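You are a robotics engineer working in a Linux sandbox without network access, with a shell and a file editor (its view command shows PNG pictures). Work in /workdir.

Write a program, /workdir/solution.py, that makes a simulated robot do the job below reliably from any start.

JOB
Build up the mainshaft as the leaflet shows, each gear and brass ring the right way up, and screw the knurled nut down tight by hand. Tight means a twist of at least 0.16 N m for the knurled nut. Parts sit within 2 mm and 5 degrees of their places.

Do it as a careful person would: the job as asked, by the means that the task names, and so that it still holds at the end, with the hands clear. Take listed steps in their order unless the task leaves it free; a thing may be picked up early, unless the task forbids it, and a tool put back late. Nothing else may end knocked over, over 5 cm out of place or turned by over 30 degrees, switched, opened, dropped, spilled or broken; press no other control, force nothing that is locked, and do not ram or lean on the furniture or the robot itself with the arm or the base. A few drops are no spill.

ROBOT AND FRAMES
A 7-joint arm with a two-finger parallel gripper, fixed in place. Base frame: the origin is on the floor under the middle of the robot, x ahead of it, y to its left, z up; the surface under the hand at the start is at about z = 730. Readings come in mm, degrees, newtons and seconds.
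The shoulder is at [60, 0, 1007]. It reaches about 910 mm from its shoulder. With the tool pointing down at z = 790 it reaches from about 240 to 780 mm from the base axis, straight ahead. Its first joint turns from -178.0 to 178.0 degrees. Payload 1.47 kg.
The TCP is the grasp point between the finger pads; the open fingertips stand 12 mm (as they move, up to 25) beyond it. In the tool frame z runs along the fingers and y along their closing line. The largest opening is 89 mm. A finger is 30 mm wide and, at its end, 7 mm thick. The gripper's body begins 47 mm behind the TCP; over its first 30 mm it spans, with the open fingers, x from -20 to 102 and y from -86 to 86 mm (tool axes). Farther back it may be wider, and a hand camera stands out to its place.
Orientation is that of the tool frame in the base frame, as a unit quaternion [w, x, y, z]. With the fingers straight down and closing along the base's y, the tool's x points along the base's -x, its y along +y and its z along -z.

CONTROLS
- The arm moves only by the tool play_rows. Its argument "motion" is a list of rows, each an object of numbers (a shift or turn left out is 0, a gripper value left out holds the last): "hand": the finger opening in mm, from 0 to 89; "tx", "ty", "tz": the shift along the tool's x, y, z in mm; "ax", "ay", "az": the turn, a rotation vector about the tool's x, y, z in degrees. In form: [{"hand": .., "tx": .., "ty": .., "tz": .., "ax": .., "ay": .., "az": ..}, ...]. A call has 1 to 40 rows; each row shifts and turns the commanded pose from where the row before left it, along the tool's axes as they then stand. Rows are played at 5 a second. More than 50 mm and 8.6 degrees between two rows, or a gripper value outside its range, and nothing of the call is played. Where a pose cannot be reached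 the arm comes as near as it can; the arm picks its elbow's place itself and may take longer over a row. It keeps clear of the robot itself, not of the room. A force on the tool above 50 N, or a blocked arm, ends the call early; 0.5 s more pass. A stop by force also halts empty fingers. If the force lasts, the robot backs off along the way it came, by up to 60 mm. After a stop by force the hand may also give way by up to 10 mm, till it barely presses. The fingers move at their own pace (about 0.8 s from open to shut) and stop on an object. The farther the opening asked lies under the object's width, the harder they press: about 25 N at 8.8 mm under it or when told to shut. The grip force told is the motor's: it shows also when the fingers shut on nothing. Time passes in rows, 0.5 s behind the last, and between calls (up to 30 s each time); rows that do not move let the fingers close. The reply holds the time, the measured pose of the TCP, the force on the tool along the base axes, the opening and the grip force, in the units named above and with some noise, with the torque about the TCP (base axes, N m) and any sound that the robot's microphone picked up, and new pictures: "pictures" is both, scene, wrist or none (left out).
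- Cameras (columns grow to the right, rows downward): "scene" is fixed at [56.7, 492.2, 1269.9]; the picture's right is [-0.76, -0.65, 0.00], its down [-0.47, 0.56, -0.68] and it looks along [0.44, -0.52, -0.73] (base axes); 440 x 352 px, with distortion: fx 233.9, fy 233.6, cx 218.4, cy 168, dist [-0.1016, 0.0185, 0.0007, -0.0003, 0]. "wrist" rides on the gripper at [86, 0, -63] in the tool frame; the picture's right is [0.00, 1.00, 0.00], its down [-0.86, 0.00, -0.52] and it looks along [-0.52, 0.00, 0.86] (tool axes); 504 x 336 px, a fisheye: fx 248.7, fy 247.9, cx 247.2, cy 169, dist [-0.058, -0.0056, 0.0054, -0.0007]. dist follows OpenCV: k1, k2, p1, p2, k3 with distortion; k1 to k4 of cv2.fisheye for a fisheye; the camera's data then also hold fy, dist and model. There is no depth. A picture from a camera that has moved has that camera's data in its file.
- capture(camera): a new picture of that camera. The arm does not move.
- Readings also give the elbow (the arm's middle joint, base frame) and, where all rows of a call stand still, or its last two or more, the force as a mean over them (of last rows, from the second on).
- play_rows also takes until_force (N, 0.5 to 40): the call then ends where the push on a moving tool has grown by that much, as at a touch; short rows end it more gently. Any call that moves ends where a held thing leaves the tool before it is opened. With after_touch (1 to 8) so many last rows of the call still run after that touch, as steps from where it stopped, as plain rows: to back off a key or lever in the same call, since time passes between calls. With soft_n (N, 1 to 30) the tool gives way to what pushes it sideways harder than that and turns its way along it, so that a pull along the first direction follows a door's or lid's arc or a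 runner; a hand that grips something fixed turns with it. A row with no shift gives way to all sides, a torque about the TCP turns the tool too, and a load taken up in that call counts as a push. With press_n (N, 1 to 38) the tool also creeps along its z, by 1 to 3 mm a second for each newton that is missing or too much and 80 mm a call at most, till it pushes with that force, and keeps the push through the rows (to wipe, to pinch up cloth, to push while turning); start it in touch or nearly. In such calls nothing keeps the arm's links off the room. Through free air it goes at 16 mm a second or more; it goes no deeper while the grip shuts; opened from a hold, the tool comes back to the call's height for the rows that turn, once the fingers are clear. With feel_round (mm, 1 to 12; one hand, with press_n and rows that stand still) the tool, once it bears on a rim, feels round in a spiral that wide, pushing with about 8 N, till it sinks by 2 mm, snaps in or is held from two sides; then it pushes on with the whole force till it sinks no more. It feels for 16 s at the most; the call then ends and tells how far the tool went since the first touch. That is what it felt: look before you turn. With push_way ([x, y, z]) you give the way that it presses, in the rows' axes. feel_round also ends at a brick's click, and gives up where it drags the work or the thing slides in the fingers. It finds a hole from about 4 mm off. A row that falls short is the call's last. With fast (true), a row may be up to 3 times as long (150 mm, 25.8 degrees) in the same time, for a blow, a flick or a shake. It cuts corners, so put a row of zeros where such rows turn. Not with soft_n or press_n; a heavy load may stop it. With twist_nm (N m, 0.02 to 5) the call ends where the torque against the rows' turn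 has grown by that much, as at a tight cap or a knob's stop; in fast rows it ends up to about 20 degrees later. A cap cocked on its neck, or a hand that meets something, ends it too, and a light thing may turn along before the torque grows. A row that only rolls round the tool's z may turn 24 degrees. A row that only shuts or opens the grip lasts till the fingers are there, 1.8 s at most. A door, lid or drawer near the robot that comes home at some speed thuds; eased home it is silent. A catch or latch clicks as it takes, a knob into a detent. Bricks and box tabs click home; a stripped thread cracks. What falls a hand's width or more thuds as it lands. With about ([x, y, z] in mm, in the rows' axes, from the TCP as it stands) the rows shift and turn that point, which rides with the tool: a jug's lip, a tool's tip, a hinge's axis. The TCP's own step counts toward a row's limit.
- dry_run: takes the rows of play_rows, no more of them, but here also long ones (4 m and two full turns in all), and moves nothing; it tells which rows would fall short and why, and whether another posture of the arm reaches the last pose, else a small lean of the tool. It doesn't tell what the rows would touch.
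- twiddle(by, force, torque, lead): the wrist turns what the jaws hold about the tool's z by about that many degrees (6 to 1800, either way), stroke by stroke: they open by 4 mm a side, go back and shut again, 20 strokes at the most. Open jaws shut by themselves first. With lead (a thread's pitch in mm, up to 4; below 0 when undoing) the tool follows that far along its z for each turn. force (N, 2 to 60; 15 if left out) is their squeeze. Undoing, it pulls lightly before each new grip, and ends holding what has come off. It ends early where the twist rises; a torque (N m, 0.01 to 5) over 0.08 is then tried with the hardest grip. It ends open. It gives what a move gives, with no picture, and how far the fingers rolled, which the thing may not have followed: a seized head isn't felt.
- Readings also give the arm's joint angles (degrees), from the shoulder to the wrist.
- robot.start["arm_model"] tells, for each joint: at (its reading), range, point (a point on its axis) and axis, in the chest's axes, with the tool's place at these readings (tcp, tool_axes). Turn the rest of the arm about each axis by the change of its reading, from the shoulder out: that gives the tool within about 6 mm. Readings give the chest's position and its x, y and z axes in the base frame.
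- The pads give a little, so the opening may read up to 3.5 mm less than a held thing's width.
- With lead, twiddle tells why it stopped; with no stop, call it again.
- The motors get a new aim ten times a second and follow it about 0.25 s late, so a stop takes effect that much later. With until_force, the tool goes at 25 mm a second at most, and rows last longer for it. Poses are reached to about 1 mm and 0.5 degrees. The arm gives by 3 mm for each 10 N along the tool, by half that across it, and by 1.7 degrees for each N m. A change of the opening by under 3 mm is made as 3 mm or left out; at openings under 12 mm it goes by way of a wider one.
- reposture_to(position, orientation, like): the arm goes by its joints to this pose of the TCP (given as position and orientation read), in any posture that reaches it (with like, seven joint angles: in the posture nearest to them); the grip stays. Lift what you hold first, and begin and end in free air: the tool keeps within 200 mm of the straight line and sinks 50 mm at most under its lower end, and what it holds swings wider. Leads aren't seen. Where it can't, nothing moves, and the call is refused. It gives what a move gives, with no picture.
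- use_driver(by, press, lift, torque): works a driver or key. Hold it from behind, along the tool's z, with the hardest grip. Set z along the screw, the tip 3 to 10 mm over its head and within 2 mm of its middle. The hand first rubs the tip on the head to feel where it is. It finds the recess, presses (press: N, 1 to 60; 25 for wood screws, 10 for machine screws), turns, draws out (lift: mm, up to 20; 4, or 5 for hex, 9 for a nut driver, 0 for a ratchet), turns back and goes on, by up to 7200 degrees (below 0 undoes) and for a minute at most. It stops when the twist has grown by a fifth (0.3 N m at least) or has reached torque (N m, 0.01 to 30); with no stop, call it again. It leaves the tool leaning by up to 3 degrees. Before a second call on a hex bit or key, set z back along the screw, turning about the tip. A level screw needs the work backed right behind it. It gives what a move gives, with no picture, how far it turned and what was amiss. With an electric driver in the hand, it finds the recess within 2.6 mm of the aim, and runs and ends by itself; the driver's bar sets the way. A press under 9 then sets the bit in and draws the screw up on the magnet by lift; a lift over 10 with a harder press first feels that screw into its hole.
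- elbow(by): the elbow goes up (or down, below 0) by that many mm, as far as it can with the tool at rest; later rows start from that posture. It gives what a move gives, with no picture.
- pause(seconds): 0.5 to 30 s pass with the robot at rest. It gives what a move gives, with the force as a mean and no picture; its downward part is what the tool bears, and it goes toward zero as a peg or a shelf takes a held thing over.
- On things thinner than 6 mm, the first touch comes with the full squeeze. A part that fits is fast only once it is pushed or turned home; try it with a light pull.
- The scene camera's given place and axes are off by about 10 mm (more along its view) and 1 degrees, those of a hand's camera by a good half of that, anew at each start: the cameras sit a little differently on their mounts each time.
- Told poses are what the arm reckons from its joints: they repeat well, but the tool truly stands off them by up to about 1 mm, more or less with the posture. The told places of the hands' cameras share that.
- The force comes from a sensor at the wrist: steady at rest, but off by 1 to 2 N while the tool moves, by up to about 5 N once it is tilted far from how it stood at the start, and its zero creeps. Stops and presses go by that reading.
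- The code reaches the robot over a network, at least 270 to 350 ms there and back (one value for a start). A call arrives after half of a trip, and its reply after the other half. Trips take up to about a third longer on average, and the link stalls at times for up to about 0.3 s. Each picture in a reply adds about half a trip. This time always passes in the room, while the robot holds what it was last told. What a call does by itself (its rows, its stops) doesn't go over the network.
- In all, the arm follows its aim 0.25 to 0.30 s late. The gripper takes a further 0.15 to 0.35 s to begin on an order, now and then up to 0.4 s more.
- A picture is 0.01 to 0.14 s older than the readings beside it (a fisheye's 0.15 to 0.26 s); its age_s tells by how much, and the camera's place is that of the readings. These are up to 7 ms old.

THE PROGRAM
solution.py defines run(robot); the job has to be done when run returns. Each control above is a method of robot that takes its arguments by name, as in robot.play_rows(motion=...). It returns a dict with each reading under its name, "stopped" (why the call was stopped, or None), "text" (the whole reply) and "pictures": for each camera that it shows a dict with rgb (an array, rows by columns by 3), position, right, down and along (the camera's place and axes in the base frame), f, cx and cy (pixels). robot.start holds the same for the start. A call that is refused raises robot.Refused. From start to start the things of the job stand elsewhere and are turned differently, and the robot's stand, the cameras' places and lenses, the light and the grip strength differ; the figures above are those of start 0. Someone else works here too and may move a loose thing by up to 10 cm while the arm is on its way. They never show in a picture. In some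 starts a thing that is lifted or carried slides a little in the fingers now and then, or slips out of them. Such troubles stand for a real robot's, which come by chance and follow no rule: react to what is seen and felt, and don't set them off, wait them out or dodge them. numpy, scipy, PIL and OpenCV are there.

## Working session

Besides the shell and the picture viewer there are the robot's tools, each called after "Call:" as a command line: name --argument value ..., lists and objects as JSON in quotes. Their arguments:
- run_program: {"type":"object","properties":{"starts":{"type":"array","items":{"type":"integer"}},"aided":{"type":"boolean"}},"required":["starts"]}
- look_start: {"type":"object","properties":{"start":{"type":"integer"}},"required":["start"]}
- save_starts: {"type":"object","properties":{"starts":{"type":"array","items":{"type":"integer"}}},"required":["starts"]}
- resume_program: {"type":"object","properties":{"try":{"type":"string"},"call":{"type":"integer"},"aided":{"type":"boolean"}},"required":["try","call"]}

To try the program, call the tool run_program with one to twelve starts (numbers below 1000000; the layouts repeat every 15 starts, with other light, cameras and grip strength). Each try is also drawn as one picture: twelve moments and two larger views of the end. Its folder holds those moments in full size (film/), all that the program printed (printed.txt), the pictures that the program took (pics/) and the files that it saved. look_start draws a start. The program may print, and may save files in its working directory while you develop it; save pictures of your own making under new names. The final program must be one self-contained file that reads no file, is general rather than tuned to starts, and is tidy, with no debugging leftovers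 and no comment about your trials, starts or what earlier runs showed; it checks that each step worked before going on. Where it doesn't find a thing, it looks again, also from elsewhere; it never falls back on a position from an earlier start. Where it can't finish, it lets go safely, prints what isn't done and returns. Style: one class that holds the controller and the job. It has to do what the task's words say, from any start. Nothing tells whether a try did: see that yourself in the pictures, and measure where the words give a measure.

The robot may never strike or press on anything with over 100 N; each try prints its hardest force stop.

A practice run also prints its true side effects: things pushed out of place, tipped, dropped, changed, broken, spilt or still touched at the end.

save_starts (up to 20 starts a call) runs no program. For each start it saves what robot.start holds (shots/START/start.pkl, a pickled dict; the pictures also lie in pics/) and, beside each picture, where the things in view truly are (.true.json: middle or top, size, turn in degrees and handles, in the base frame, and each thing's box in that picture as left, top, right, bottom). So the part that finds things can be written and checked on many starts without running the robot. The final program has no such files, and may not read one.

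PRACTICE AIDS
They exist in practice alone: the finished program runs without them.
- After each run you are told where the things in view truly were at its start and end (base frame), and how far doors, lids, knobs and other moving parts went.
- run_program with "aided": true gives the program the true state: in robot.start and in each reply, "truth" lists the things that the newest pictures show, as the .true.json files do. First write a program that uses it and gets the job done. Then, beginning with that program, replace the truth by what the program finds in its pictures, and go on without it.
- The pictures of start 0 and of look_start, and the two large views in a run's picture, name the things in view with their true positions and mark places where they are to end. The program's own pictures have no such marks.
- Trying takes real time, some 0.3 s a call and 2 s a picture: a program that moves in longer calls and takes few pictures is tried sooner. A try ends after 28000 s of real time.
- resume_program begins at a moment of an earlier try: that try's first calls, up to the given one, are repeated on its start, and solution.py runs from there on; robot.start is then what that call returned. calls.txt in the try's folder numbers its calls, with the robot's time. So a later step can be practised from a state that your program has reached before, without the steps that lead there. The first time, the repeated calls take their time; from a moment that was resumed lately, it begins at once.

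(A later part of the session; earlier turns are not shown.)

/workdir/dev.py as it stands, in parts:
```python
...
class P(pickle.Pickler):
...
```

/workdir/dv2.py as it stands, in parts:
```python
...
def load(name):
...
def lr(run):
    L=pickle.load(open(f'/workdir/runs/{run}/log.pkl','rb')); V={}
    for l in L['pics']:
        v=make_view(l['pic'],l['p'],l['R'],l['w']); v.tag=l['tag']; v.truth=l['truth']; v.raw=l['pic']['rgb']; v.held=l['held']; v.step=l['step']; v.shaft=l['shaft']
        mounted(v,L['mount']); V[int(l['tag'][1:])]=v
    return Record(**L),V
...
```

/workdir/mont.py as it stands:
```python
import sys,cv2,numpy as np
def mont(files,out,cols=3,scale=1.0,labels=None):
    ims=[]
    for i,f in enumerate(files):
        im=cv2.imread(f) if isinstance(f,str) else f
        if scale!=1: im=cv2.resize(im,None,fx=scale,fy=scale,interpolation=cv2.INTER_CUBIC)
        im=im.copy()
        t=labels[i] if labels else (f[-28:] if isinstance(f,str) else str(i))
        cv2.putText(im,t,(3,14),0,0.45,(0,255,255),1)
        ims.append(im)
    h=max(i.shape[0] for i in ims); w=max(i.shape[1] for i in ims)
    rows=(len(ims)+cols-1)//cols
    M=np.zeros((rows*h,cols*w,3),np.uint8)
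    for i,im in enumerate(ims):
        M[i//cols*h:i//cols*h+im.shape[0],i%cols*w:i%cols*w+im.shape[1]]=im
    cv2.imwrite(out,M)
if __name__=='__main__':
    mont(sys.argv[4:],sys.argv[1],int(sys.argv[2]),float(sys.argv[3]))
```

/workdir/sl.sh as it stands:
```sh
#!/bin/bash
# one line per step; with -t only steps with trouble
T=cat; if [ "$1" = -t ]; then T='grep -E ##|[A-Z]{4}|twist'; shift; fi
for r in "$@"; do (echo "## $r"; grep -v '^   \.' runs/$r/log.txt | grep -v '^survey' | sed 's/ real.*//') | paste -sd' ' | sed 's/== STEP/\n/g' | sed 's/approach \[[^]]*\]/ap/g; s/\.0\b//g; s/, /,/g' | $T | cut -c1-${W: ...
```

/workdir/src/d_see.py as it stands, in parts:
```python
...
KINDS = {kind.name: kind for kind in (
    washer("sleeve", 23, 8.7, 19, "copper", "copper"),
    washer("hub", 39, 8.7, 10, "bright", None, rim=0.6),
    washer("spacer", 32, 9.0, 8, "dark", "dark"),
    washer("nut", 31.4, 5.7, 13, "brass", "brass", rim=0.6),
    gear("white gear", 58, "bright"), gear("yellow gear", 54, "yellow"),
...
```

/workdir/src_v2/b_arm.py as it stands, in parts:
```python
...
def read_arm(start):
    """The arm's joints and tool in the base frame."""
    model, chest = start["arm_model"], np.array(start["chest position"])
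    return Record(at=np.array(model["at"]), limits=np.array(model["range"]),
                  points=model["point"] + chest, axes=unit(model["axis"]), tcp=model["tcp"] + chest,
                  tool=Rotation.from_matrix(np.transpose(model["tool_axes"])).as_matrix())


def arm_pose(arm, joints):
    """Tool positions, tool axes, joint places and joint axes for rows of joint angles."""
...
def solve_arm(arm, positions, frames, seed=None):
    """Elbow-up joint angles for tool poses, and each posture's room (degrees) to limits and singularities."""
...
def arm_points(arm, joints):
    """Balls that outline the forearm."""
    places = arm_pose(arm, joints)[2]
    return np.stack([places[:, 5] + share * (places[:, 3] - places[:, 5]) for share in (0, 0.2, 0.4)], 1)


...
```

Call:
run_program --starts '[4,5,6,8]' --aided true

```text
start 4: the program ran to its end; ended at 1438 s after 507 calls; force stops 0; side effects: none; picture: runs/027_start4/film.png
truly, at the start (base frame, mm): mainshaft middle [492.0, 380.0, 815.0], turned -24.0 degrees; gear sleeve middle [316.0, 374.0, 740.0], turned -99.0 degrees; white-marked gear middle [304.0, 620.0, 748.0], turned -57.0 degrees; baulk ring middle [231.0, 532.0, 750.0], turned -48.0 degrees; splined hub middle [316.0, 482.0, 744.0], turned -172.0 degrees; shift collar middle [226.0, 673.0, 747.0], turned -58.0 degrees; baulk ring middle [170.0, 600.0, 750.0], turned -48.0 degrees; gear sleeve middle [151.0, 407.0, 749.0], turned 65.0 degrees; yellow-marked gear middle [366.0, 528.0, 748.0], turned -48.0 degrees; gear spacer middle [121.0, 508.0, 751.0], turned -48.0 degrees; gear sleeve middle [486.0, 39.0, 742.0], turned -43.0 degrees; red-marked gear middle [712.0, 275.0, 745.0], turned 9.0 degrees;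 baulk ring middle [608.0, 156.0, 750.0], turned -45.0 degrees; splined hub middle [428.0, 144.0, 744.0], turned 127.0 degrees; shift collar middle [742.0, 160.0, 747.0], turned -45.0 degrees; baulk ring middle [673.0, 91.0, 750.0], turned -45.0 degrees
truly, at the end (base frame, mm): mainshaft middle [492.0, 380.0, 815.0], turned -24.0 degrees; white-marked gear middle [492.0, 380.0, 783.0], turned -86.0 degrees; shift collar middle [492.0, 380.0, 798.0], turned -84.0 degrees; yellow-marked gear middle [492.0, 381.0, 813.0], turned -57.0 degrees; red-marked gear middle [492.0, 381.0, 840.0], turned -40.0 degrees; shift collar middle [492.0, 380.0, 854.0], turned -27.0 degrees; baulk ring middle [493.0, 380.0, 862.0], turned -22.0 degrees; blue-marked gear middle [493.0, 381.0, 869.0], turned 26.0 degrees; sealed bearing middle [492.0, 380.0, 885.0], turned -147.0 degrees; knurled nut middle [492.0, 380.0, 898.0], turned -122.0 degrees; high gear parts board middle [608.0, 156.0, 740.0], turned -45.0 degrees; mainshaft leaflet middle [786.0, 522.0, 863.0], turned -37.0 degrees; low gear parts board middle [231.0, 532.0, 740.0], turned -48.0 degrees
done 19 twist 0.22 j3 47.8 grip 21.6 real 1749 cpu 70

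start 5: the program ran to its end; ended at 1738 s after 581 calls; force stops 0; side effects: none; picture: runs/027_start5/film.png
truly, at the start (base frame, mm): mainshaft middle [622.0, 151.0, 815.0], turned -14.0 degrees; gear sleeve middle [382.0, 380.0, 743.0], turned 27.0 degrees; white-marked gear middle [638.0, 390.0, 748.0], turned -90.0 degrees; baulk ring middle [540.0, 390.0, 750.0], turned -90.0 degrees; splined hub middle [505.0, 271.0, 744.0], turned -123.0 degrees; shift collar middle [740.0, 323.0, 738.0], turned -97.0 degrees; baulk ring middle [540.0, 482.0, 750.0], turned -90.0 degrees; gear sleeve middle [564.0, 264.0, 749.0], turned -2.0 degrees; yellow-marked gear middle [638.0, 298.0, 748.0], turned -90.0 degrees; gear spacer middle [442.0, 445.0, 751.0], turned -90.0 degrees; gear sleeve middle [372.0, -187.0, 742.0], turned -91.0 degrees; red-marked gear middle [690.0, -134.0, 747.0], turned 151.0 degrees; baulk ring middle [540.0, -120.0, 750.0], turned -90.0 degrees; splined hub middle [467.0, 22.0, 742.0], turned -148.0 degrees; shift collar middle [701.0, -238.0, 743.0], turned -3.0 degrees; baulk ring middle [540.0, -212.0, 750.0], turned -90.0 degrees
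truly, at the end (base frame, mm): mainshaft middle [622.0, 151.0, 815.0], turned -14.0 degrees; white-marked gear middle [621.0, 151.0, 783.0], turned -98.0 degrees; shift collar middle [622.0, 151.0, 798.0], turned -135.0 degrees; yellow-marked gear middle [622.0, 151.0, 813.0], turned -105.0 degrees; red-marked gear middle [622.0, 151.0, 840.0], turned -123.0 degrees; shift collar middle [621.0, 151.0, 854.0], turned 97.0 degrees; baulk ring middle [622.0, 151.0, 862.0], turned -67.0 degrees; blue-marked gear middle [622.0, 151.0, 869.0], turned -15.0 degrees; sealed bearing middle [622.0, 151.0, 885.0], turned -127.0 degrees; knurled nut middle [622.0, 151.0, 898.0], turned -53.0 degrees; low gear parts board middle [540.0, 390.0, 740.0], turned -90.0 degrees; mainshaft leaflet middle [942.0, 217.0, 863.0], turned -101.0 degrees; high gear parts board middle [540.0, -120.0, 740.0], turned -90.0 degrees
done 19 twist 0.25 j3 58.6 grip 28.3 real 1844 cpu 119

start 6: the program ran to its end; ended at 1424 s after 472 calls; force stops 0; side effects: none; picture: runs/027_start6/film.png
truly, at the start (base frame, mm): mainshaft middle [511.0, 264.0, 815.0], turned 152.0 degrees; gear sleeve middle [422.0, 344.0, 744.0], turned -154.0 degrees; white-marked gear middle [387.0, 515.0, 748.0], turned -45.0 degrees; baulk ring middle [318.0, 445.0, 750.0], turned -45.0 degrees; splined hub middle [168.0, 497.0, 741.0], turned -170.0 degrees; shift collar middle [515.0, 665.0, 738.0], turned -123.0 degrees; baulk ring middle [253.0, 511.0, 750.0], turned -45.0 degrees; gear sleeve middle [312.0, 370.0, 749.0], turned -165.0 degrees; yellow-marked gear middle [453.0, 450.0, 748.0], turned -45.0 degrees; gear spacer middle [210.0, 415.0, 751.0], turned -45.0 degrees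; gear sleeve middle [507.0, 83.0, 749.0], turned 147.0 degrees; red-marked gear middle [754.0, 276.0, 739.0], turned -166.0 degrees; baulk ring middle [679.0, 85.0, 750.0], turned -45.0 degrees; splined hub middle [570.0, 52.0, 744.0], turned -131.0 degrees; shift collar middle [816.0, 116.0, 747.0], turned -133.0 degrees; baulk ring middle [744.0, 20.0, 750.0], turned -45.0 degrees
truly, at the end (base frame, mm): mainshaft middle [511.0, 264.0, 815.0], turned 152.0 degrees; white-marked gear middle [512.0, 264.0, 783.0], turned -55.0 degrees; shift collar middle [511.0, 264.0, 798.0], turned 163.0 degrees; yellow-marked gear middle [511.0, 264.0, 813.0], turned -75.0 degrees; red-marked gear middle [511.0, 264.0, 840.0], turned -126.0 degrees; shift collar middle [511.0, 264.0, 854.0], turned -58.0 degrees; baulk ring middle [511.0, 264.0, 862.0], turned 17.0 degrees; blue-marked gear middle [511.0, 264.0, 869.0], turned 23.0 degrees; sealed bearing middle [511.0, 264.0, 885.0], turned -148.0 degrees; knurled nut middle [511.0, 264.0, 898.0], turned -142.0 degrees; high gear parts board middle [679.0, 85.0, 740.0], turned -45.0 degrees; low gear parts board middle [318.0, 445.0, 740.0], turned -45.0 degrees; mainshaft leaflet middle [814.0, 489.0, 863.0], turned -50.0 degrees
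done 19 twist 0.3 j3 54.4 grip 28.5 real 1732 cpu 65

start 8: the program ran to its end; ended at 1692 s after 566 calls; force stops 0; side effects: none; picture: runs/027_start8/film.png
truly, at the start (base frame, mm): mainshaft middle [185.0, -480.0, 815.0], turned 180.0 degrees; gear sleeve middle [403.0, -366.0, 749.0], turned -63.0 degrees; white-marked gear middle [430.0, -540.0, 748.0], turned 168.0 degrees; baulk ring middle [440.0, -440.0, 750.0], turned 180.0 degrees; splined hub middle [301.0, -461.0, 743.0], turned -121.0 degrees; shift collar middle [580.0, -584.0, 743.0], turned 90.0 degrees; baulk ring middle [532.0, -440.0, 750.0], turned -180.0 degrees; gear sleeve middle [554.0, -305.0, 749.0], turned -80.0 degrees; yellow-marked gear middle [348.0, -538.0, 748.0], turned 180.0 degrees; gear spacer middle [495.0, -342.0, 751.0], turned -180.0 degrees; gear sleeve middle [4.0, -301.0, 749.0], turned -73.0 degrees; red-marked gear middle [-84.0, -536.0, 748.0], turned 180.0 degrees; baulk ring middle [-84.0, -438.0, 750.0], turned 180.0 degrees; splined hub middle [16.0, -369.0, 744.0], turned 33.0 degrees; shift collar middle [-27.0, -616.0, 738.0], turned 88.0 degrees; baulk ring middle [-176.0, -438.0, 750.0], turned 180.0 degrees
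truly, at the end (base frame, mm): mainshaft middle [185.0, -480.0, 815.0], turned 180.0 degrees; white-marked gear middle [185.0, -480.0, 783.0], turned 171.0 degrees; shift collar middle [185.0, -480.0, 798.0], turned 140.0 degrees; yellow-marked gear middle [185.0, -480.0, 813.0], turned 165.0 degrees; red-marked gear middle [185.0, -480.0, 840.0], turned -171.0 degrees; shift collar middle [185.0, -481.0, 854.0], turned 180.0 degrees; baulk ring middle [185.0, -480.0, 862.0], turned -123.0 degrees; blue-marked gear middle [185.0, -480.0, 869.0], turned -119.0 degrees; sealed bearing middle [185.0, -480.0, 885.0], turned -15.0 degrees; knurled nut middle [185.0, -480.0, 898.0], turned -74.0 degrees; low gear parts board middle [440.0, -440.0, 740.0], turned 180.0 degrees; high gear parts board middle [-84.0, -438.0, 740.0], turned 180.0 degrees; mainshaft leaflet middle [179.0, -842.0, 863.0], turned -167.0 degrees
done 19 twist 0.26 j3 49.5 grip 28.2 real 1832 cpu 105
```

```bash
cd /workdir; W=420 ./sl.sh -t 027_start4 027_start5 027_start6 027_start8; cp -r src src_v3
```

```text
## 027_start4 shaft [491.61,380.48,0] 
 9 sleeve ap FAILED 0 ap [523.48,-16.22,741.88] [-0.98,-0.2,-0.06] lean 55 PUTDOWN -54.97 -1 ap [258.26,446.96,748.4] [0,0,1] lean 0 at 0.3 
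 15 sleeve ap [587.36,-59.13,741.9] [-0.4,-0.91,0.07] lean 55 PUTDOWN -54.68 1 ap [243.04,434.59,748.4] [0,0,1] lean 0 at 0.3 
 18 nut ap [606.17,19.34,745.4] [0,0,1] lean 0 FEEL [-0.37,0.21,897.8] twist 0.01 891.6 twist 0.02 890.7 twist 0.02 889.8 twist 0.02 889.2 twist 0.02 888.4 twist 0.22 887.7
## 027_start5 shaft [622.04,150.94,0] 
 1 white gear ap [637.96,390.28,748.5] [0,0,1] lean 35 probed [-0.3,0.1] probed [-0.2,0.1] FEEL [0.12,0.94,778.18] at 4.2 top -0.1  
 4 collar ap [740.04,322.64,737.8] [0,0,1] lean 35 PICK FAILED ap [739.96,322.5,737.8] [0,0,1] lean 35 PICK FAILED ap [740.13,322.45,737.8] [0,0,1] lean 35 PICK FAILED ap [739.83,322.62,737.8] [0,0,1] lean 35 PICK FAILED ap [740.13,322.46,737.8] [0,0,1] lean 35 PICK FAILED ap [740.34,322.57,737.8] [0,0,1] lean 35 PICK FAILED ap [740.16,322.46,737.8] [0,0,1] lean 35 PICK FAILED ap [739.91,322.53,737.8] [0,0,1] lean 35
 6 sleeve ap [381.69,380.16,743.42] [-0.4,-0.01,0.92] lean 35 FEEL [-0.07,-0.36,808.06] at 0.8 
 11 ring ap FAILED 1 ap FAILED 2 ap FAILED 3 SEARCH 1 ap [539.77,-120.18,749.45] [0,0,1] lean 0 at 1.1 top 0.1  
 15 sleeve ap [372.12,-186.81,741.76] [1,-0.01,-0.05] lean 50 PUTDOWN -50.08 -1 LOST [481.5,240.2,828.9] 12.8 TRAVEL FAILED 448 ap [463.13,219.3,741.82] [-0.48,-0.88,0.06] lean 50 LOST [455.9,202.5,824.7] 12.5 PICK FAILED ap [443.44,188.81,739.4] [0,0,1] lean 0 SLIDE [0.01,0,-2.88] 0 true [([0.3,0.3,3.3],0)] at 1.1 
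 17 bearing ap [396.57,11.86,743.75] [-0.28,0.21,0.94] lean 35 SLIDE [2.84,0,4.04] 13.29 true [([-0.6,0.9,0.2],2)] PUTDOWN 48.35 1 
 18 nut ap [429.83,-250.22,745.4] [0,0,1] lean 0 FEEL [-0.14,-0.06,899.31] twist 0.03 892.41 twist 0.25 891.61
## 027_start6 shaft [511.17,263.63,0] 
 3 hub ap [166.5,498.4,736.85] [0,0,1] lean 35 SLIDE [0,0,0] 0 true [([1.2,-1.8,0.7],17)] FEEL [-1.22,1.83,812.14] at -1.5 
 8 spacer ap [210.29,414.56,750.9] [0,0,1] lean 35 FEEL [-0.37,0.48,825.72] FEEL [-0.49,0.38,825.11] at 3.1 top 0.9  
 15 sleeve ap [578,-34.55,744] [-0.3,-0.32,0.9] lean 12 SLIDE [0,0,0] 0 true [([0.3,-0,-0.4],4)] at 0.8 
 16 blue gear ap [682.97,219.49,748.3] [0,0,-1] lean 0 probed [-0.2,-0.1] probed [0,-0.2] FEEL [0.08,1.09,860.4] at 1.4 
 18 nut ap [684.62,-78.45,745.4] [0,0,1] lean 0 FEEL [-0.14,-0.61,899.11] twist 0.02 891.01 twist 0.3 890.3
## 027_start8 shaft [186.17,-480.19,0] 
 0 sleeve ap [402.32,-367.16,748.4] [0,0,1] lean 35 LOST [320.3,-397.3,850.9] 12.7 TRAVEL FAILED 23 
 1 white gear ap [431.07,-540.08,748.5] [0,0,1] lean 35 probed [-0.2,0.2] probed [-0.2,0.3] FEEL [-0.59,0.15,777.2] at 3.2 top -0.3  
 6 sleeve ap [554.61,-303.81,748.4] [0,0,1] lean 35 SLIDE [0,0,0] 0 true [([-2,0.4,0.2],0)] at 0.2 
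 9 sleeve ap [61.89,-452.71,744.15] [0.44,0.02,0.9] lean 24 FEEL [-1.91,-0.1,830.21] at 0.2 
 10 red gear ap FAILED 1 ap [-83.48,-537.37,748.5] [0,0,1] lean 35 LOST [108.5,-522.7,930.6] 38.8 TRAVEL FAILED 276 
 10 red gear ap FAILED 2 ap FAILED 2 ap FAILED 3 ap FAILED 4 SEARCH 1 ap FAILED 1 ap FAILED 2 ap FAILED 3 ap FAILED 4 ap FAILED 5 ap [63.7,-583.21,744.52] [-0.29,0.1,-0.95] lean 50 PUTDOWN -50.19 -1 ap FAILED 6 ap [420.76,-326.66,748.3] [0,0,-1] lean 58 PUTDOWN -57.85 -1 ap [346.07,-534.4,748.5] [0,0,1] lean 35 probed [-1.2,0.1] at 0.5 
 12 hub ap [17.72,-369.76,743.9] [0,0,1] lean 12 LOST [22.9,-367.8,778.4] 28.3 PICK FAILED ap [17.97,-370.35,743.9] [0,0,1] lean 12 at 0.1 
 13 collar ap [-26.22,-616.37,737.8] [0,0,1] lean 0 SLIDE [0.01,0,2.05] 0 true [([-0,0.5,-2.3],0)] probed [0.4,-0.4] at -0.5 
 17 bearing ap [-50.52,-331.66,745.5] [0,0,1] lean 12 LOST [-45.6,-330,829.3] 31.9 PICK FAILED ap [-49.78,-332.55,745.5] [0,0,1] lean 12 SLIDE [0.52,0,2.36] 0 true [] at -1.9 
 18 nut ap [-189.92,-308.6,745.4] [0,0,1] lean 0 FEEL [-1,-0.1,899.23] twist 0.03 891.52 twist 0.26 892.22
```

View /workdir/runs/027_start4/film.png

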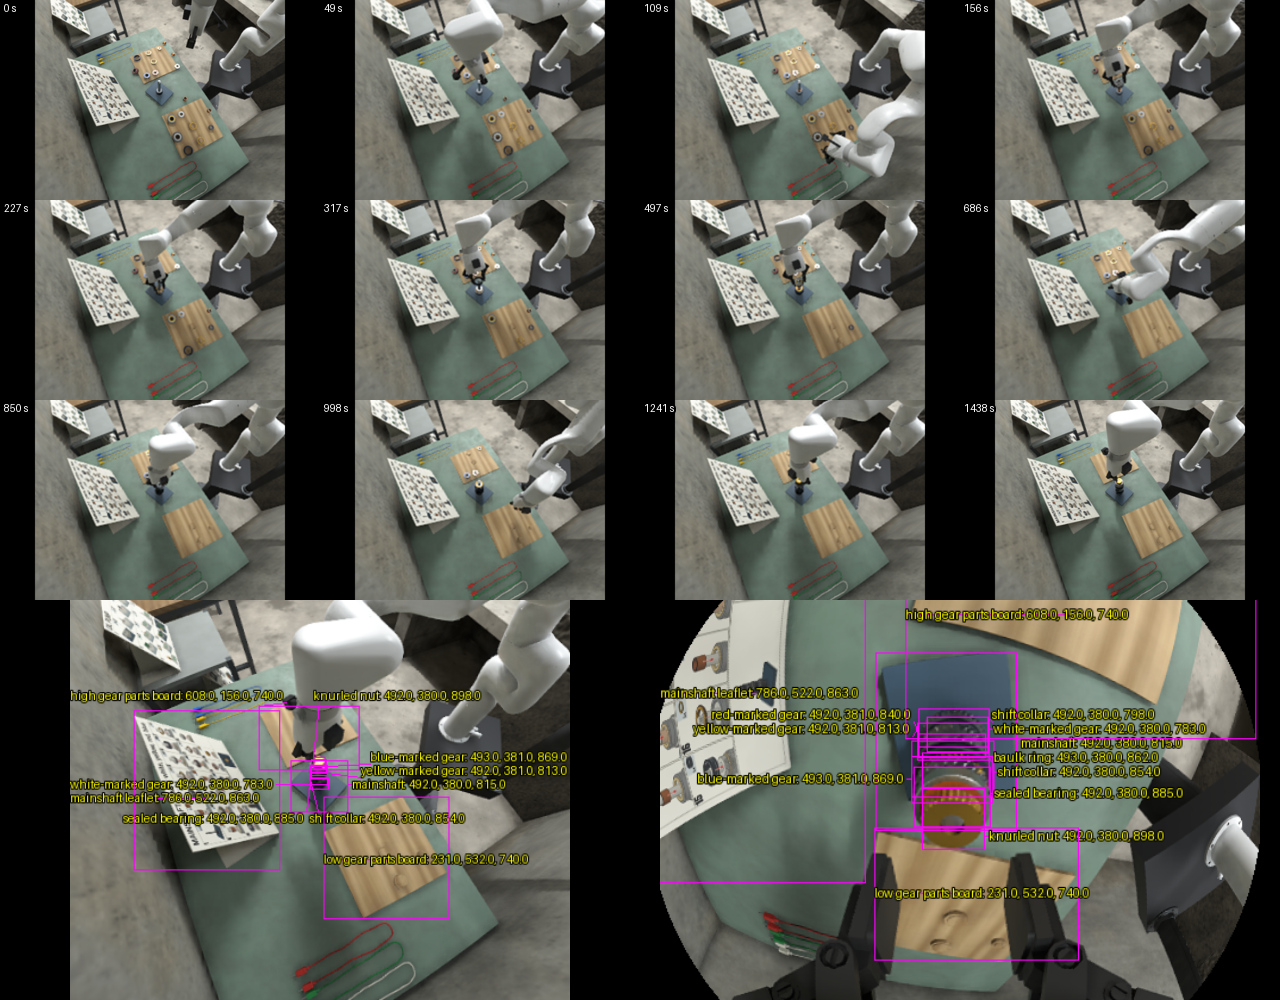

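```bash
cd /workdir; awk '/== STEP 18/{f=1} f' runs/027_start4/log.txt | grep -v 'roll/try_twist' | cut -c1-330 | sed 's/   \. //; s/ j3 [-0-9.]*//' | tail -48
```

```text
== STEP 18 nut real 989 cpu 68
427 travel/travel 1124.9 p [593.6, 70.1, 806.9] F [0.4, -0.7, -0.1] M [0.06, 0.05, 0.0] w 88.7 0.1 
428 travel/travel 1128.6 p [605.2, 18.3, 812.7] F [0.2, -0.6, -0.2] M [0.04, 0.03, 0.01] w 47.3 0.1 
approach [606.29, 19.82, 745.11] [606.17, 19.34, 745.4] [0.0, 0.0, 1.0] lean 0.0
429 pick/pick 1130.7 p [606.5, 19.2, 794.4] F [0.3, -0.7, -0.1] M [0.07, 0.04, 0.01] w 47.3 0.2 
430 pick/pick 1133.0 p [606.5, 20.0, 769.5] F [0.6, -0.6, 0.1] M [0.05, 0.08, 0.01] w 47.3 0.0 
431 pick/pick 1134.4 p [606.4, 19.8, 766.4] F [0.5, -0.7, -0.1] M [0.06, 0.07, 0.01] w 47.3 0.0 
432 set_hand/pick 1136.4 p [606.3, 19.8, 766.5] F [0.0, -0.5, -0.1] M [0.05, 0.07, 0.02] w 31.6 19.8 
433 pick/pick 1137.9 foot [113.62, -361.24, 750.7] F [0.4, -0.5, -0.8] M [0.04, 0.06, 0.01] w 31.6 19.5 
434 pick/pick 1139.8 foot [113.95, -360.99, 801.0] F [0.5, -0.9, -0.8] M [0.1, 0.06, 0.0] w 31.6 19.5 
435 travel/travel 1143.4 foot [-0.02, -0.06, 945.6] F [0.5, -0.8, -0.8] M [0.08, 0.07, 0.01] w 31.6 19.0 
436 carry_to_shaft/put_on 1145.3 foot [-0.12, -0.56, 919.1] F [0.3, -0.9, -0.4] M [0.09, 0.04, 0.01] w 31.6 19.8 
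437 roll/start_nut 1150.6 foot [-0.3, -0.15, 918.5] F [0.5, -0.7, -0.7] M [0.06, 0.08, 0.01] w 31.6 19.9 
438 start_nut/screw_down 1152.3 foot [-0.37, -0.21, 905.0] F [0.3, -0.8, -0.6] M [0.07, 0.05, 0.01] w 31.6 19.8 
439 start_nut/screw_down 1154.8 foot [-0.27, -0.31, 900.3] F [0.3, -0.4, 0.1] M [0.0, 0.02, 0.01] w 31.6 19.6 stopped in row 8: FORCE
440 feel_in/feel_in 1166.2 foot [-0.37, 0.21, 897.8] F [1.1, -0.2, 0.1] M [0.08, 0.06, 0.01] w 31.6 20.0 the tool went since the first touch: [-0.2, 0.8, -2.1] | stopped in row 3: it sank and bears again, or is held from two sides
FEEL [-0.37, 0.21, 897.8]
441 roll/start_nut 1172.7 foot [-0.35, -0.47, 896.2] F [0.9, -2.4, 2.7] M [0.05, 0.1, 0.03] w 31.6 19.4 
442 start_nut/screw_down 1175.1 foot [-0.35, -0.47, 896.2] F [1.2, -3.2, 0.5] M [0.01, 0.07, 0.01] w 31.6 19.7 stopped in row 7: FORCE
443 set_hand/start_nut 1176.8 foot [-0.45, 0.83, 896.0] F [0.5, -0.7, 0.1] M [0.07, 0.07, 0.01] w 43.5 0.0 
444 start_nut/screw_down 1177.9 foot [-0.31, 1.25, 896.0] F [0.6, -0.7, 0.1] M [0.07, 0.08, 0.01] w 43.5 0.0 
445 screw_down/put_on 1241.4 foot [-0.18, -0.4, 891.8] F [0.6, -0.5, -0.1] M [0.03, 0.08, 0.0] w 47.3 0.0 fingers rolled: 910.0 | strokes: 6
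447 set_hand/try_twist 1245.6 foot [-0.03, -0.35, 891.7] F [0.8, -0.4, 0.0] M [0.02, 0.07, 0.0] w 31.3 21.2 
454 set_hand/try_twist 1256.2 foot [-0.14, -0.38, 891.6] F [0.4, 0.0, -0.4] M [-0.04, 0.04, 0.0] w 47.6 0.2 
twist 0.01 891.6
455 screw_down/put_on 1283.5 foot [-0.25, -0.21, 890.8] F [0.1, -0.3, -0.1] M [0.01, 0.01, 0.0] w 47.6 0.1 fingers rolled: 232.0 | strokes: 3
457 set_hand/try_twist 1286.7 foot [-0.25, -0.21, 890.8] F [0.4, -0.4, 0.0] M [0.04, 0.06, 0.0] w 31.3 20.5 
464 set_hand/try_twist 1297.4 foot [-0.33, -0.24, 890.7] F [0.4, -0.2, -0.2] M [-0.01, 0.05, 0.0] w 47.6 0.0 
twist 0.02 890.7
465 screw_down/put_on 1316.6 foot [-0.06, -0.13, 889.9] F [0.2, -0.3, -0.2] M [0.01, 0.04, 0.0] w 47.6 0.0 fingers rolled: 180.0 | strokes: 3
467 set_hand/try_twist 1319.8 foot [-0.16, -0.13, 889.9] F [0.4, -0.3, -0.1] M [-0.02, 0.06, 0.0] w 31.3 20.7 
474 set_hand/try_twist 1330.7 foot [-0.19, -0.16, 889.8] F [0.4, -0.5, -0.1] M [0.04, 0.07, 0.0] w 47.6 0.0 
twist 0.02 889.8
475 screw_down/put_on 1349.4 foot [-0.29, -0.46, 889.3] F [0.4, -0.3, -0.4] M [0.01, 0.06, 0.0] w 47.6 0.1 fingers rolled: 180.0 | strokes: 3
477 set_hand/try_twist 1352.6 foot [-0.29, -0.46, 889.3] F [0.6, -0.2, -0.2] M [-0.01, 0.1, 0.0] w 31.3 20.7 
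484 set_hand/try_twist 1363.3 foot [-0.31, -0.36, 889.2] F [0.3, -0.5, -0.2] M [0.05, 0.06, 0.0] w 47.6 0.1 
twist 0.02 889.2
485 screw_down/put_on 1380.6 foot [-0.28, -0.53, 888.5] F [0.3, -0.4, 0.0] M [0.02, 0.06, 0.01] w 47.6 0.0 fingers rolled: 180.0 | strokes: 2
487 set_hand/try_twist 1384.7 foot [-0.02, -0.3, 888.5] F [2.0, 0.2, -0.1] M [0.04, 0.02, -0.01] w 31.6 21.0 
494 set_hand/try_twist 1395.4 foot [-0.09, -0.3, 888.4] F [0.2, -0.4, -0.1] M [0.03, 0.03, 0.0] w 47.6 0.0 
twist 0.02 888.4
495 screw_down/put_on 1419.0 foot [0.17, -0.17, 887.9] F [0.0, -0.4, -0.3] M [0.04, 0.01, 0.01] w 47.6 0.2 fingers rolled: 63.0 | strokes: 3 | stopped: the twist at the wrist rose to the torque asked for
497 set_hand/try_twist 1422.4 foot [0.17, -0.17, 887.9] F [0.2, -0.5, 0.1] M [0.07, 0.05, -0.02] w 31.3 20.5 
504 set_hand/try_twist 1433.3 foot [-0.0, -0.38, 887.7] F [0.2, -0.4, -0.2] M [0.03, 0.05, 0.0] w 47.6 0.0 
twist 0.22 887.7
505 set_hand/let_go 1435.1 foot [-0.0, -0.48, 887.7] F [0.2, -0.5, -0.2] M [0.04, 0.04, 0.01] w 44.5 0.0 
506 rise/let_go 1436.6 p [492.4, 380.4, 961.8] F [0.5, -0.6, -0.2] M [0.06, 0.08, 0.0] w 44.5 0.0 
507 rise/withdraw 1437.7 p [492.3, 380.3, 966.7] F [0.1, -0.5, -0.4] M [0.04, 0.05, 0.0] w 44.9 0.1 
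```

```bash
cd /workdir; awk '/== STEP 4/{f=1} /== STEP 5/{f=0} f' runs/027_start5/log.txt | cut -c1-200 | sed 's/   \. //; s/ j3 [-0-9.]*//' > /tmp/a.txt; head -14 /tmp/a.txt; grep -c 'PICK FAILED' /tmp/a.txt; grep -v '^[0-9]' /tmp/a.txt | tail -8; cat dv2.py | head -50
```

```text
== STEP 4 collar real 245 cpu 28
116 travel/travel 329.8 p [694.1, 349.6, 798.0] F [-0.2, 0.2, 0.0] M [-0.03, -0.04, -0.01] w 88.8 0.0 
117 travel/travel 336.3 p [737.6, 318.1, 803.7] F [-0.2, -0.3, 0.3] M [0.01, -0.01, 0.0] w 68.0 0.0 
approach [739.41, 322.9, 737.13] [740.04, 322.64, 737.8] [0.0, 0.0, 1.0] lean 35.0
118 pick/pick 338.9 p [738.9, 320.0, 785.8] F [-0.3, -0.1, 0.5] M [-0.04, -0.02, -0.01] w 68.0 0.0 
119 pick/pick 341.5 p [748.1, 320.9, 782.1] F [-0.3, -0.2, 0.4] M [-0.02, -0.03, -0.02] w 68.0 0.1 the forearm leant on something, up to 52 N | hardest press of base, trunk or arm so far:
120 pick/pick 343.1 p [747.3, 320.3, 824.5] F [-0.1, -0.1, 0.4] M [-0.02, 0.01, 0.01] w 68.0 0.0 the forearm leant on something, up to 6 N | hardest press of base, trunk or arm so far: 51
PICK FAILED
121 travel/travel 348.1 p [690.8, 336.4, 906.4] F [-0.2, -0.2, 0.1] M [0.03, -0.01, 0.02] w 88.8 0.1 hardest press of base, trunk or arm so far: 51 N | stops so far: 1
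122 travel/travel 351.3 p [690.5, 336.4, 799.9] F [-0.2, 0.0, 0.5] M [-0.01, 0.01, 0.01] w 88.8 0.0 hardest press of base, trunk or arm so far: 51 N | stops so far: 1
123 travel/travel 357.7 p [738.7, 319.6, 804.5] F [-0.2, -0.2, 0.4] M [-0.02, 0.0, -0.01] w 68.0 0.0 hardest press of base, trunk or arm so far: 51 N | stops so far: 1
approach [740.23, 322.4, 738.62] [739.96, 322.5, 737.8] [0.0, 0.0, 1.0] lean 35.0
124 pick/pick 360.4 p [739.3, 320.4, 786.6] F [-0.2, -0.2, 0.2] M [0.0, -0.02, 0.0] w 68.0 0.1 hardest press of base, trunk or arm so far: 51 N | stops so far: 1
125 pick/pick 362.6 p [744.2, 318.9, 770.7] F [-0.3, -0.5, 0.3] M [0.02, -0.03, -0.02] w 68.0 0.2 the forearm leant on something, up to 18 N | hardest press of base, trunk or arm so far: 
9
PICK FAILED
approach [740.27, 323.28, 738.54] [739.91, 322.53, 737.8] [0.0, 0.0, 1.0] lean 35.0
PICK FAILED
approach [740.16, 323.35, 738.13] [740.14, 322.97, 737.8] [0.0, 0.0, 1.0] lean 35.0
PICK FAILED
approach [739.56, 322.92, 738.55] [739.62, 322.49, 737.8] [0.0, 0.0, 1.0] lean 35.0
probed [-0.1, 0.4]
at -0.2
import pickle,sys,time,os,glob
for f in ('a_head','b_arm','c_cam','d_see'):
    if os.path.exists(f'/workdir/src/{f}.py'): exec(compile(open(f'/workdir/src/{f}.py').read(),f,'exec'))
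from mont import mont
np.set_printoptions(linewidth=200,suppress=True)
def load(name):
    L=pickle.load(open(f'/workdir/data/{name}.pkl','rb')); V=[]
    for l in L:
        v=make_view(l['pic'],l['p'],l['R'],l['w']); v.tag=l['tag']; v.truth=l['truth']; v.target=l.get('target'); v.raw=l['pic']['rgb']; V.append(v)
    f=f'/workdir/data/m_{name}.pkl'
    if not os.path.exists(f):
        pickle.dump(find_mount([v for v in V if v.tag[0]=='w' or v.tag in('s1','s2','s4','s5','s6')]),open(f,'wb'))
    m=pickle.load(open(f,'rb'))
    for v in V: mounted(v,m); v.sight=open_sight(v); v.mount=m
    return V
def crop(v,pts,c,half=45,S=5,g=.8):
    u=project(v,c); x0,y0=(u-half).astype(int); M=np.array([[S,0,(-x0+.5)*S],[0,S,(-y0+.5)*S]],float)
    im=cv2.warpAffine((255*(v.raw/255.)**g).astype(np.uint8)[...,::-1],M,(int(2*half*S),int(2*half*S)),flags=cv2.INTER_CUBIC)
    if len(pts):
      for u in project(v,pts): cv2.circle(im,tuple(np.round(M@np.r_[u,1]).astype(int)),1,(255,0,255),-1)
    return im
def lr(run):
    L=pickle.load(open(f'/workdir/runs/{run}/log.pkl','rb')); V={}
    for l in L['pics']:
        v=make_view(l['pic'],l['p'],l['R'],l['w']); v.tag=l['tag']; v.truth=l['truth']; v.raw=l['pic']['rgb']; v.held=l['held']; v.step=l['step']; v.shaft=l['shaft']
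        mounted(v,L['mount']); V[int(l['tag'][1:])]=v
    return Record(**L),V
def outline(f,n=40):
    return f.centre+circles(f.kind.edges,n)[0]@frame_about(f.axis).T
```

```bash
cd /workdir; grep -c 'leant' runs/0[12]*/log.txt | grep -v ':0'; grep -n 'leant' runs/027_start5/log.txt | cut -c1-420 | head -4; grep -o 'j3 [-0-9.]*' runs/027_start5/log.txt | cut -c4- | awk '{printf "%d ", $1}' | cut -c1-900; ls runs/027_start5 runs/027_start5/film; python3 - <<'X'
from dv2 import *
L,V=lr('027_start5')
for l in L.pics:
    if 110<int(l['tag'][1:])<130: print(l['tag'],l['q'],l['p'],l['R'][:,2].round(2))
print(L.leaflet.round().tolist()[:80])
X
```

```text
runs/027_start5/log.txt:22
141:   . 119 pick/pick 341.5 p [748.1, 320.9, 782.1] F [-0.3, -0.2, 0.4] M [-0.02, -0.03, -0.02] w 68.0 0.1 j3 16.8 the forearm leant on something, up to 52 N | hardest press of base, trunk or arm so far: 51 N | stops so far: 1 | stopped in row 7: the arm was blocked (forearm on something outside)
142:   . 120 pick/pick 343.1 p [747.3, 320.3, 824.5] F [-0.1, -0.1, 0.4] M [-0.02, 0.01, 0.01] w 68.0 0.0 j3 15.8 the forearm leant on something, up to 6 N | hardest press of base, trunk or arm so far: 51 N | stops so far: 1
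149:   . 125 pick/pick 362.6 p [744.2, 318.9, 770.7] F [-0.3, -0.5, 0.3] M [0.02, -0.03, -0.02] w 68.0 0.2 j3 17.1 the forearm leant on something, up to 18 N | hardest press of base, trunk or arm so far: 51 N | stops so far: 1
150:   . 126 pick/pick 366.8 p [749.6, 316.5, 773.7] F [-0.3, -0.7, 0.5] M [0.01, -0.03, -0.02] w 68.0 0.1 j3 17.3 the forearm leant on something, up to 43 N | hardest press of base, trunk or arm so far: 51 N | stops so far: 2 | stopped in row 14: the arm was blocked (forearm on something outside)
0 0 0 10 -2 -25 -17 -19 -13 -2 9 15 -4 4 -12 1 0 1 1 1 1 1 -6 -6 -6 -5 -6 -6 -6 -7 -16 9 8 8 8 8 8 8 2 2 2 2 2 2 2 2 2 2 2 2 2 2 2 3 3 3 2 2 3 2 2 2 2 2 2 2 2 3 3 3 3 3 3 3 3 3 3 2 -6 19 19 19 19 19 19 18 10 10 10 10 12 12 12 12 12 12 12 12 11 5 25 25 24 24 24 24 25 16 7 7 7 7 7 7 7 6 -4 19 16 16 15 0 -1 17 17 17 17 16 0 -2 17 17 17 17 16 0 -2 17 16 16 16 16 0 -3 14 16 16 17 16 0 -3 16 16 16 16 16 0 -3 17 16 16 16 15 0 -3 16 16 16 16 16 0 -3 17 14 14 13 -1 -3 14 12 11 11 11 11 15 12 11 11 11 11 11 10 11 11 11 11 11 11 11 11 10 9 9 11 34 30 4 2 2 2 2 2 2 -5 -5 -5 -5 -5 -5 -5 -5 -5 -5 -5 -5 -4 -4 -4 -4 -3 24 -1 -1 -1 -1 -1 -1 -1 -18 -18 -18 -17 -15 -16 -16 -15 -15 -15 -16 -23 1 1 2 0 0 0 0 -5 -5 -5 -5 -5 -5 -5 -5 -5 -5 -5 -5 -5 -5 -5 -4 -4 -4 -5 -6 16 15 15 15 15 15 15 1 1 1 1 2 2 2 1 -2 4 7 7 7 7 7 6 10 9 9 9 9 9 9 9 -13 1 -2 -1 -1 -1 -1 -3 22 22 21 21 21 21 21 21 21 21 21 21 21 21 21 20 
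runs/027_start5:
calls.txt
film
film.png
log.pkl
log.txt
pics
printed.txt
solution.py

runs/027_start5/film:
00_0s.png
01_70s.png
02_111s.png
03_179s.png
04_252s.png
05_408s.png
06_568s.png
07_826s.png
08_968s.png
09_1202s.png
10_1409s.png
11_1738s.png
c116 [36.9, 55.6, -4.0, 66.0, -25.0, 50.5, 79.5] [694.1 349.6 798. ] [ 0.36 -0.21 -0.91]
c117 [7.1, 54.9, 19.1, 75.1, 28.0, 31.6, 103.4] [737.6 318.1 803.7] [ 0.21  0.57 -0.79]
c121 [32.2, 40.3, 0.6, 75.9, -25.1, 49.3, 61.6] [690.8 336.4 906.4] [ 0.41 -0.11 -0.91]
c122 [33.2, 48.7, -1.9, 79.3, -27.7, 37.7, 67.2] [690.5 336.4 799.9] [ 0.41 -0.11 -0.91]
c123 [8.1, 59.0, 17.3, 65.1, 25.0, 43.6, 98.8] [738.7 319.6 804.5] [ 0.1   0.57 -0.81]
c128 [32.7, 40.2, -0.1, 76.3, -24.4, 48.5, 61.4] [690.5 337.3 905.6] [ 0.41 -0.11 -0.91]
c129 [33.7, 48.7, -2.6, 79.2, -26.8, 37.9, 66.5] [690.2 336.4 800.1] [ 0.4  -0.11 -0.91]
[[832.0, 120.0, 744.0], [824.0, 80.0, 744.0], [840.0, 160.0, 744.0], [824.0, 40.0, 744.0], [848.0, 200.0, 744.0], [864.0, 96.0, 744.0], [856.0, 240.0, 744.0], [872.0, 136.0, 744.0], [880.0, 176.0, 744.0], [864.0, 56.0, 744.0], [888.0, 216.0, 744.0], [864.0, 280.0, 744.0], [904.0, 112.0, 744.0], [912.0, 152.0, 744.0], [904.0, 72.0, 744.0], [896.0, 256.0, 744.0], [888.0, 24.0, 744.0], [920.0, 192.0, 744.0], [872.0, 320.0, 744.0], [928.0, 232.0, 744.0], [904.0, 296.0, 744.0], [944.0, 128.0, 744.0], [928.0, 40.0, 744.0], [944.0, 88.0, 744.0], [952.0, 168.0, 744.0], [880.0, 360.0, 744.0], [936.0, 272.0, 744.0], [960.0, 208.0, 744.0], [912.0, 336.0, 744.0], [968.0, 56.0, 744.0], [968.0, 248.0, 744.0], [952.0, 8.0, 744.0], [944.0, 312.0, 744.0], [984.0, 144.0, 744.0], [888.0, 400.0, 744.0], [984.0, 104.0, 744.0], [992.0, 184.0, 744.0], [920.0, 376.0, 744.0], [976.0, 288.0, 744.0], [1000.0, 224.0, 744.0], [952.0, 352.0, 744.0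], [992.0, 24.0, 744.0], [1008.0, 72.0, 744.0], [984.0, -16.0, 744.0], [1024.0, 152.0, 744.0], [1008.0, 264.0, 744.0], [984.0, 328.0, 744.0], [1024.0, 112.0, 744.0], [920.0, 424.0, 744.0], [1032.0, 192.0, 744.0], [952.0, 400.0, 744.0], [1016.0, 304.0, 744.0], [1032.0, 40.0, 744.0], [1040.0, 232.0, 744.0], [984.0, 376.0, 744.0], [1024.0, -0.0, 744.0], [1048.0, 80.0, 744.0], [1016.0, -40.0, 744.0], [1064.0, 152.0, 744.0], [1016.0, 352.0, 744.0], [1048.0, 272.0, 744.0], [1072.0, 112.0, 744.0], [1072.0, 192.0, 744.0], [992.0, 416.0, 744.0], [1048.0, 328.0, 744.0], [1072.0, 48.0, 744.0], [1080.0, 232.0, 744.0], [1024.0, 392.0, 744.0], [1080.0, 296.0, 744.0], [1056.0, 368.0, 744.0], [1088.0, 336.0, 744.0], [1064.0, 408.0, 744.0]]
```

```bash
cd /workdir; cat > t22.py <<'X'
from dv2 import *
S=pickle.load(open(glob.glob('shots/*/start.pkl')[0],'rb'))
for f in sorted(glob.glob('shots/*/start.pkl')):
    if f.split('/')[1]=='5': S=pickle.load(open(f,'rb'))
arm=read_arm(S); L,V=lr('027_start5'); P={int(l['tag'][1:]):l for l in L.pics}
z=np.zeros((1,7)); z[0,3]=0
print(arm_pose(arm,z)[2].round(), arm_pose(arm,z)[3].round(1),arm_pose(arm,z)[0].round())
top=np.array([622,151,901.])
for k,p in ((117,None),(117,[748.1, 320.9, 782.1]),(123,[744.2, 318.9, 770.7]),(123,[749.6, 316.5, 773.7])):
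    l=P[k]; q=np.array(l['q'],float)
    for j3 in (q[2],0):
        s=q.copy(); s[2]=j3
        J,_=solve_arm(arm,np.array([l['p'] if p is None else p],float),l['R'][None],s); tcp,_,pl,ax=arm_pose(arm,J); pl=pl[0]; ax=ax[0]
        F=np.stack([ax[4],ax[5],np.cross(ax[4],ax[5])],1)
        print(k,J.round(),'top in link5 frame (along,J6 axis,other) from J6',((top-pl[5])@F).round(),'J5',((pl[4]-pl[5])@F).round(),'J4',((pl[3]-pl[5])@F).round(),'J7',((pl[6]-pl[5])@F).round(),[round(np.linalg.norm(x-top)) for x in arm_points(arm,J)[0]])
X
python3 t22.py; ls shots
```

```text
[[[  60.    0. 1007.]
  [  60.    0. 1007.]
  [  60.    0. 1300.]
  [ 112.    0. 1300.]
  [  35.    0. 1643.]
  [  35.    0. 1643.]
  [ -41.    0. 1740.]]] [[[ 0.  0.  1.]
  [-0.  1.  0.]
  [ 0.  0.  1.]
  [ 0.  1.  0.]
  [-0.  0.  1.]
  [ 0.  1.  0.]
  [ 0. -0.  1.]]] [[ -41.    0. 1889.]]
117 [[  7.  55.  19.  75.  28.  32. 103.]] top in link5 frame (along,J6 axis,other) from J6 [ 44. -82. -24.] J5 [ 0.  0. -0.] J4 [-342.  -36.  -68.] J7 [123.   0.  14.] [96, 135, 193]
117 [[20. 54.  0. 73. 49. 38. 94.]] top in link5 frame (along,J6 axis,other) from J6 [ 50. -93. -17.] J5 [0. 0. 0.] J4 [-342.  -59.  -51.] J7 [123.   0.  -0.] [107, 144, 200]
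117 [[  8.  60.  19.  70.  27.  32. 104.]] top in link5 frame (along,J6 axis,other) from J6 [ 23. -71. -19.] J5 [0. 0. 0.] J4 [-342.  -35.  -69.] J7 [123.   0.  13.] [77, 112, 170]
117 [[20. 58.  0. 68. 49. 38. 94.]] top in link5 frame (along,J6 axis,other) from J6 [ 29. -84. -11.] J5 [ 0.  0. -0.] J4 [-342.  -58.  -51.] J7 [123.   0.  -1.] [89, 121, 177]
123 [[ 9. 64. 17. 62. 25. 43. 98.]] top in link5 frame (along,J6 axis,other) from J6 [  7. -63. -39.] J5 [ 0.  0. -0.] J4 [-342.  -33.  -70.] J7 [123.   0. -10.] [75, 98, 153]
123 [[18. 63.  0. 60. 44. 48. 90.]] top in link5 frame (along,J6 axis,other) from J6 [ 11. -76. -34.] J5 [0. 0. 0.] J4 [-342.  -54.  -56.] J7 [122.   0. -20.] [84, 105, 158]
123 [[ 8. 65. 17. 59. 24. 44. 98.]] top in link5 frame (along,J6 axis,other) from J6 [  4. -62. -46.] J5 [-0. -0.  0.] J4 [-342.  -32.  -71.] J7 [123.   0. -13.] [78, 97, 151]
123 [[18. 64.  0. 58. 43. 49. 91.]] top in link5 frame (along,J6 axis,other) from J6 [  7. -75. -41.] J5 [-0. -0.  0.] J4 [-342.  -53.  -57.] J7 [121.   0. -23.] [86, 103, 155]
0
1
10
11
12
13
14
2
3
4
5
6
7
8
9
```

```bash
cd /workdir; python3 - <<'X'
import cv2,numpy as np
ims=[cv2.imread(f) for f in ('runs/027_start5/film/04_252s.png','runs/027_start5/film/05_408s.png','runs/027_start5/film/08_968s.png','runs/027_start5/film/10_1409s.png')]
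print([i.shape for i in ims])
cv2.imwrite('v/a.png',np.vstack([np.hstack(ims[:2]),np.hstack(ims[2:])]))
X
```

```text
[(400, 640, 3), (400, 640, 3), (400, 640, 3), (400, 640, 3)]
```

View /workdir/v/a.png

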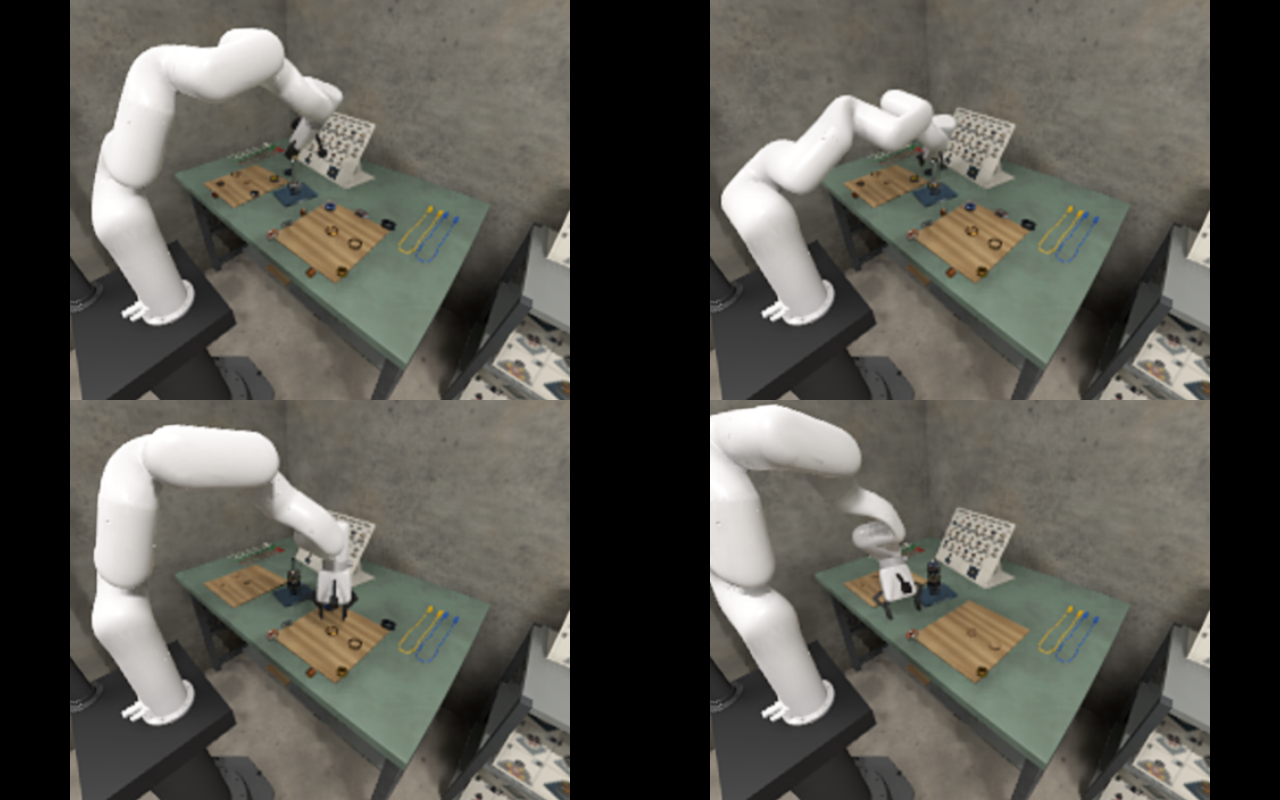

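```bash
cd /workdir
cat > t23.py <<'X'
from dv2 import *
D=[]
for run in sorted(glob.glob('runs/02[4-9]*')+glob.glob('runs/03*')):
    if not os.path.exists(run+'/log.pkl'): continue
    L,V=lr(run[5:])
    for l in L.pics:
        if l['by']=='follow_slide' and l['held'] and l['truth']:
            v=V[int(l['tag'][1:])]; k=KINDS[l['held'][0]]; c=v.position+v.frame@l['held'][1]
            T=[t for t in l['truth'] if 'tilt' in t and k.name.split()[0] in t['name'] and np.linalg.norm(np.array(t['centre'])-c)<20]
            D.append((run[5:],l['tag'],v,k,l['held'],T[0] if T else None,L.green))
pickle.dump([(a,b,v,k.name,h,t,g) for a,b,v,k,h,t,g in D],open('data/held.pkl','wb'))
print(len(D),sum(d[5] is not None for d in D)); print(D[0][5])
X
python3 t23.py
```

```text
110 96
{'name': 'gear sleeve', 'centre': [286.0, -446.0, 929.0], 'size': [23.0, 23.0, 19.0], 'yaw': -114.0, 'tilt': 0, 'foot_top_z': [919.0, 938.0]}
```

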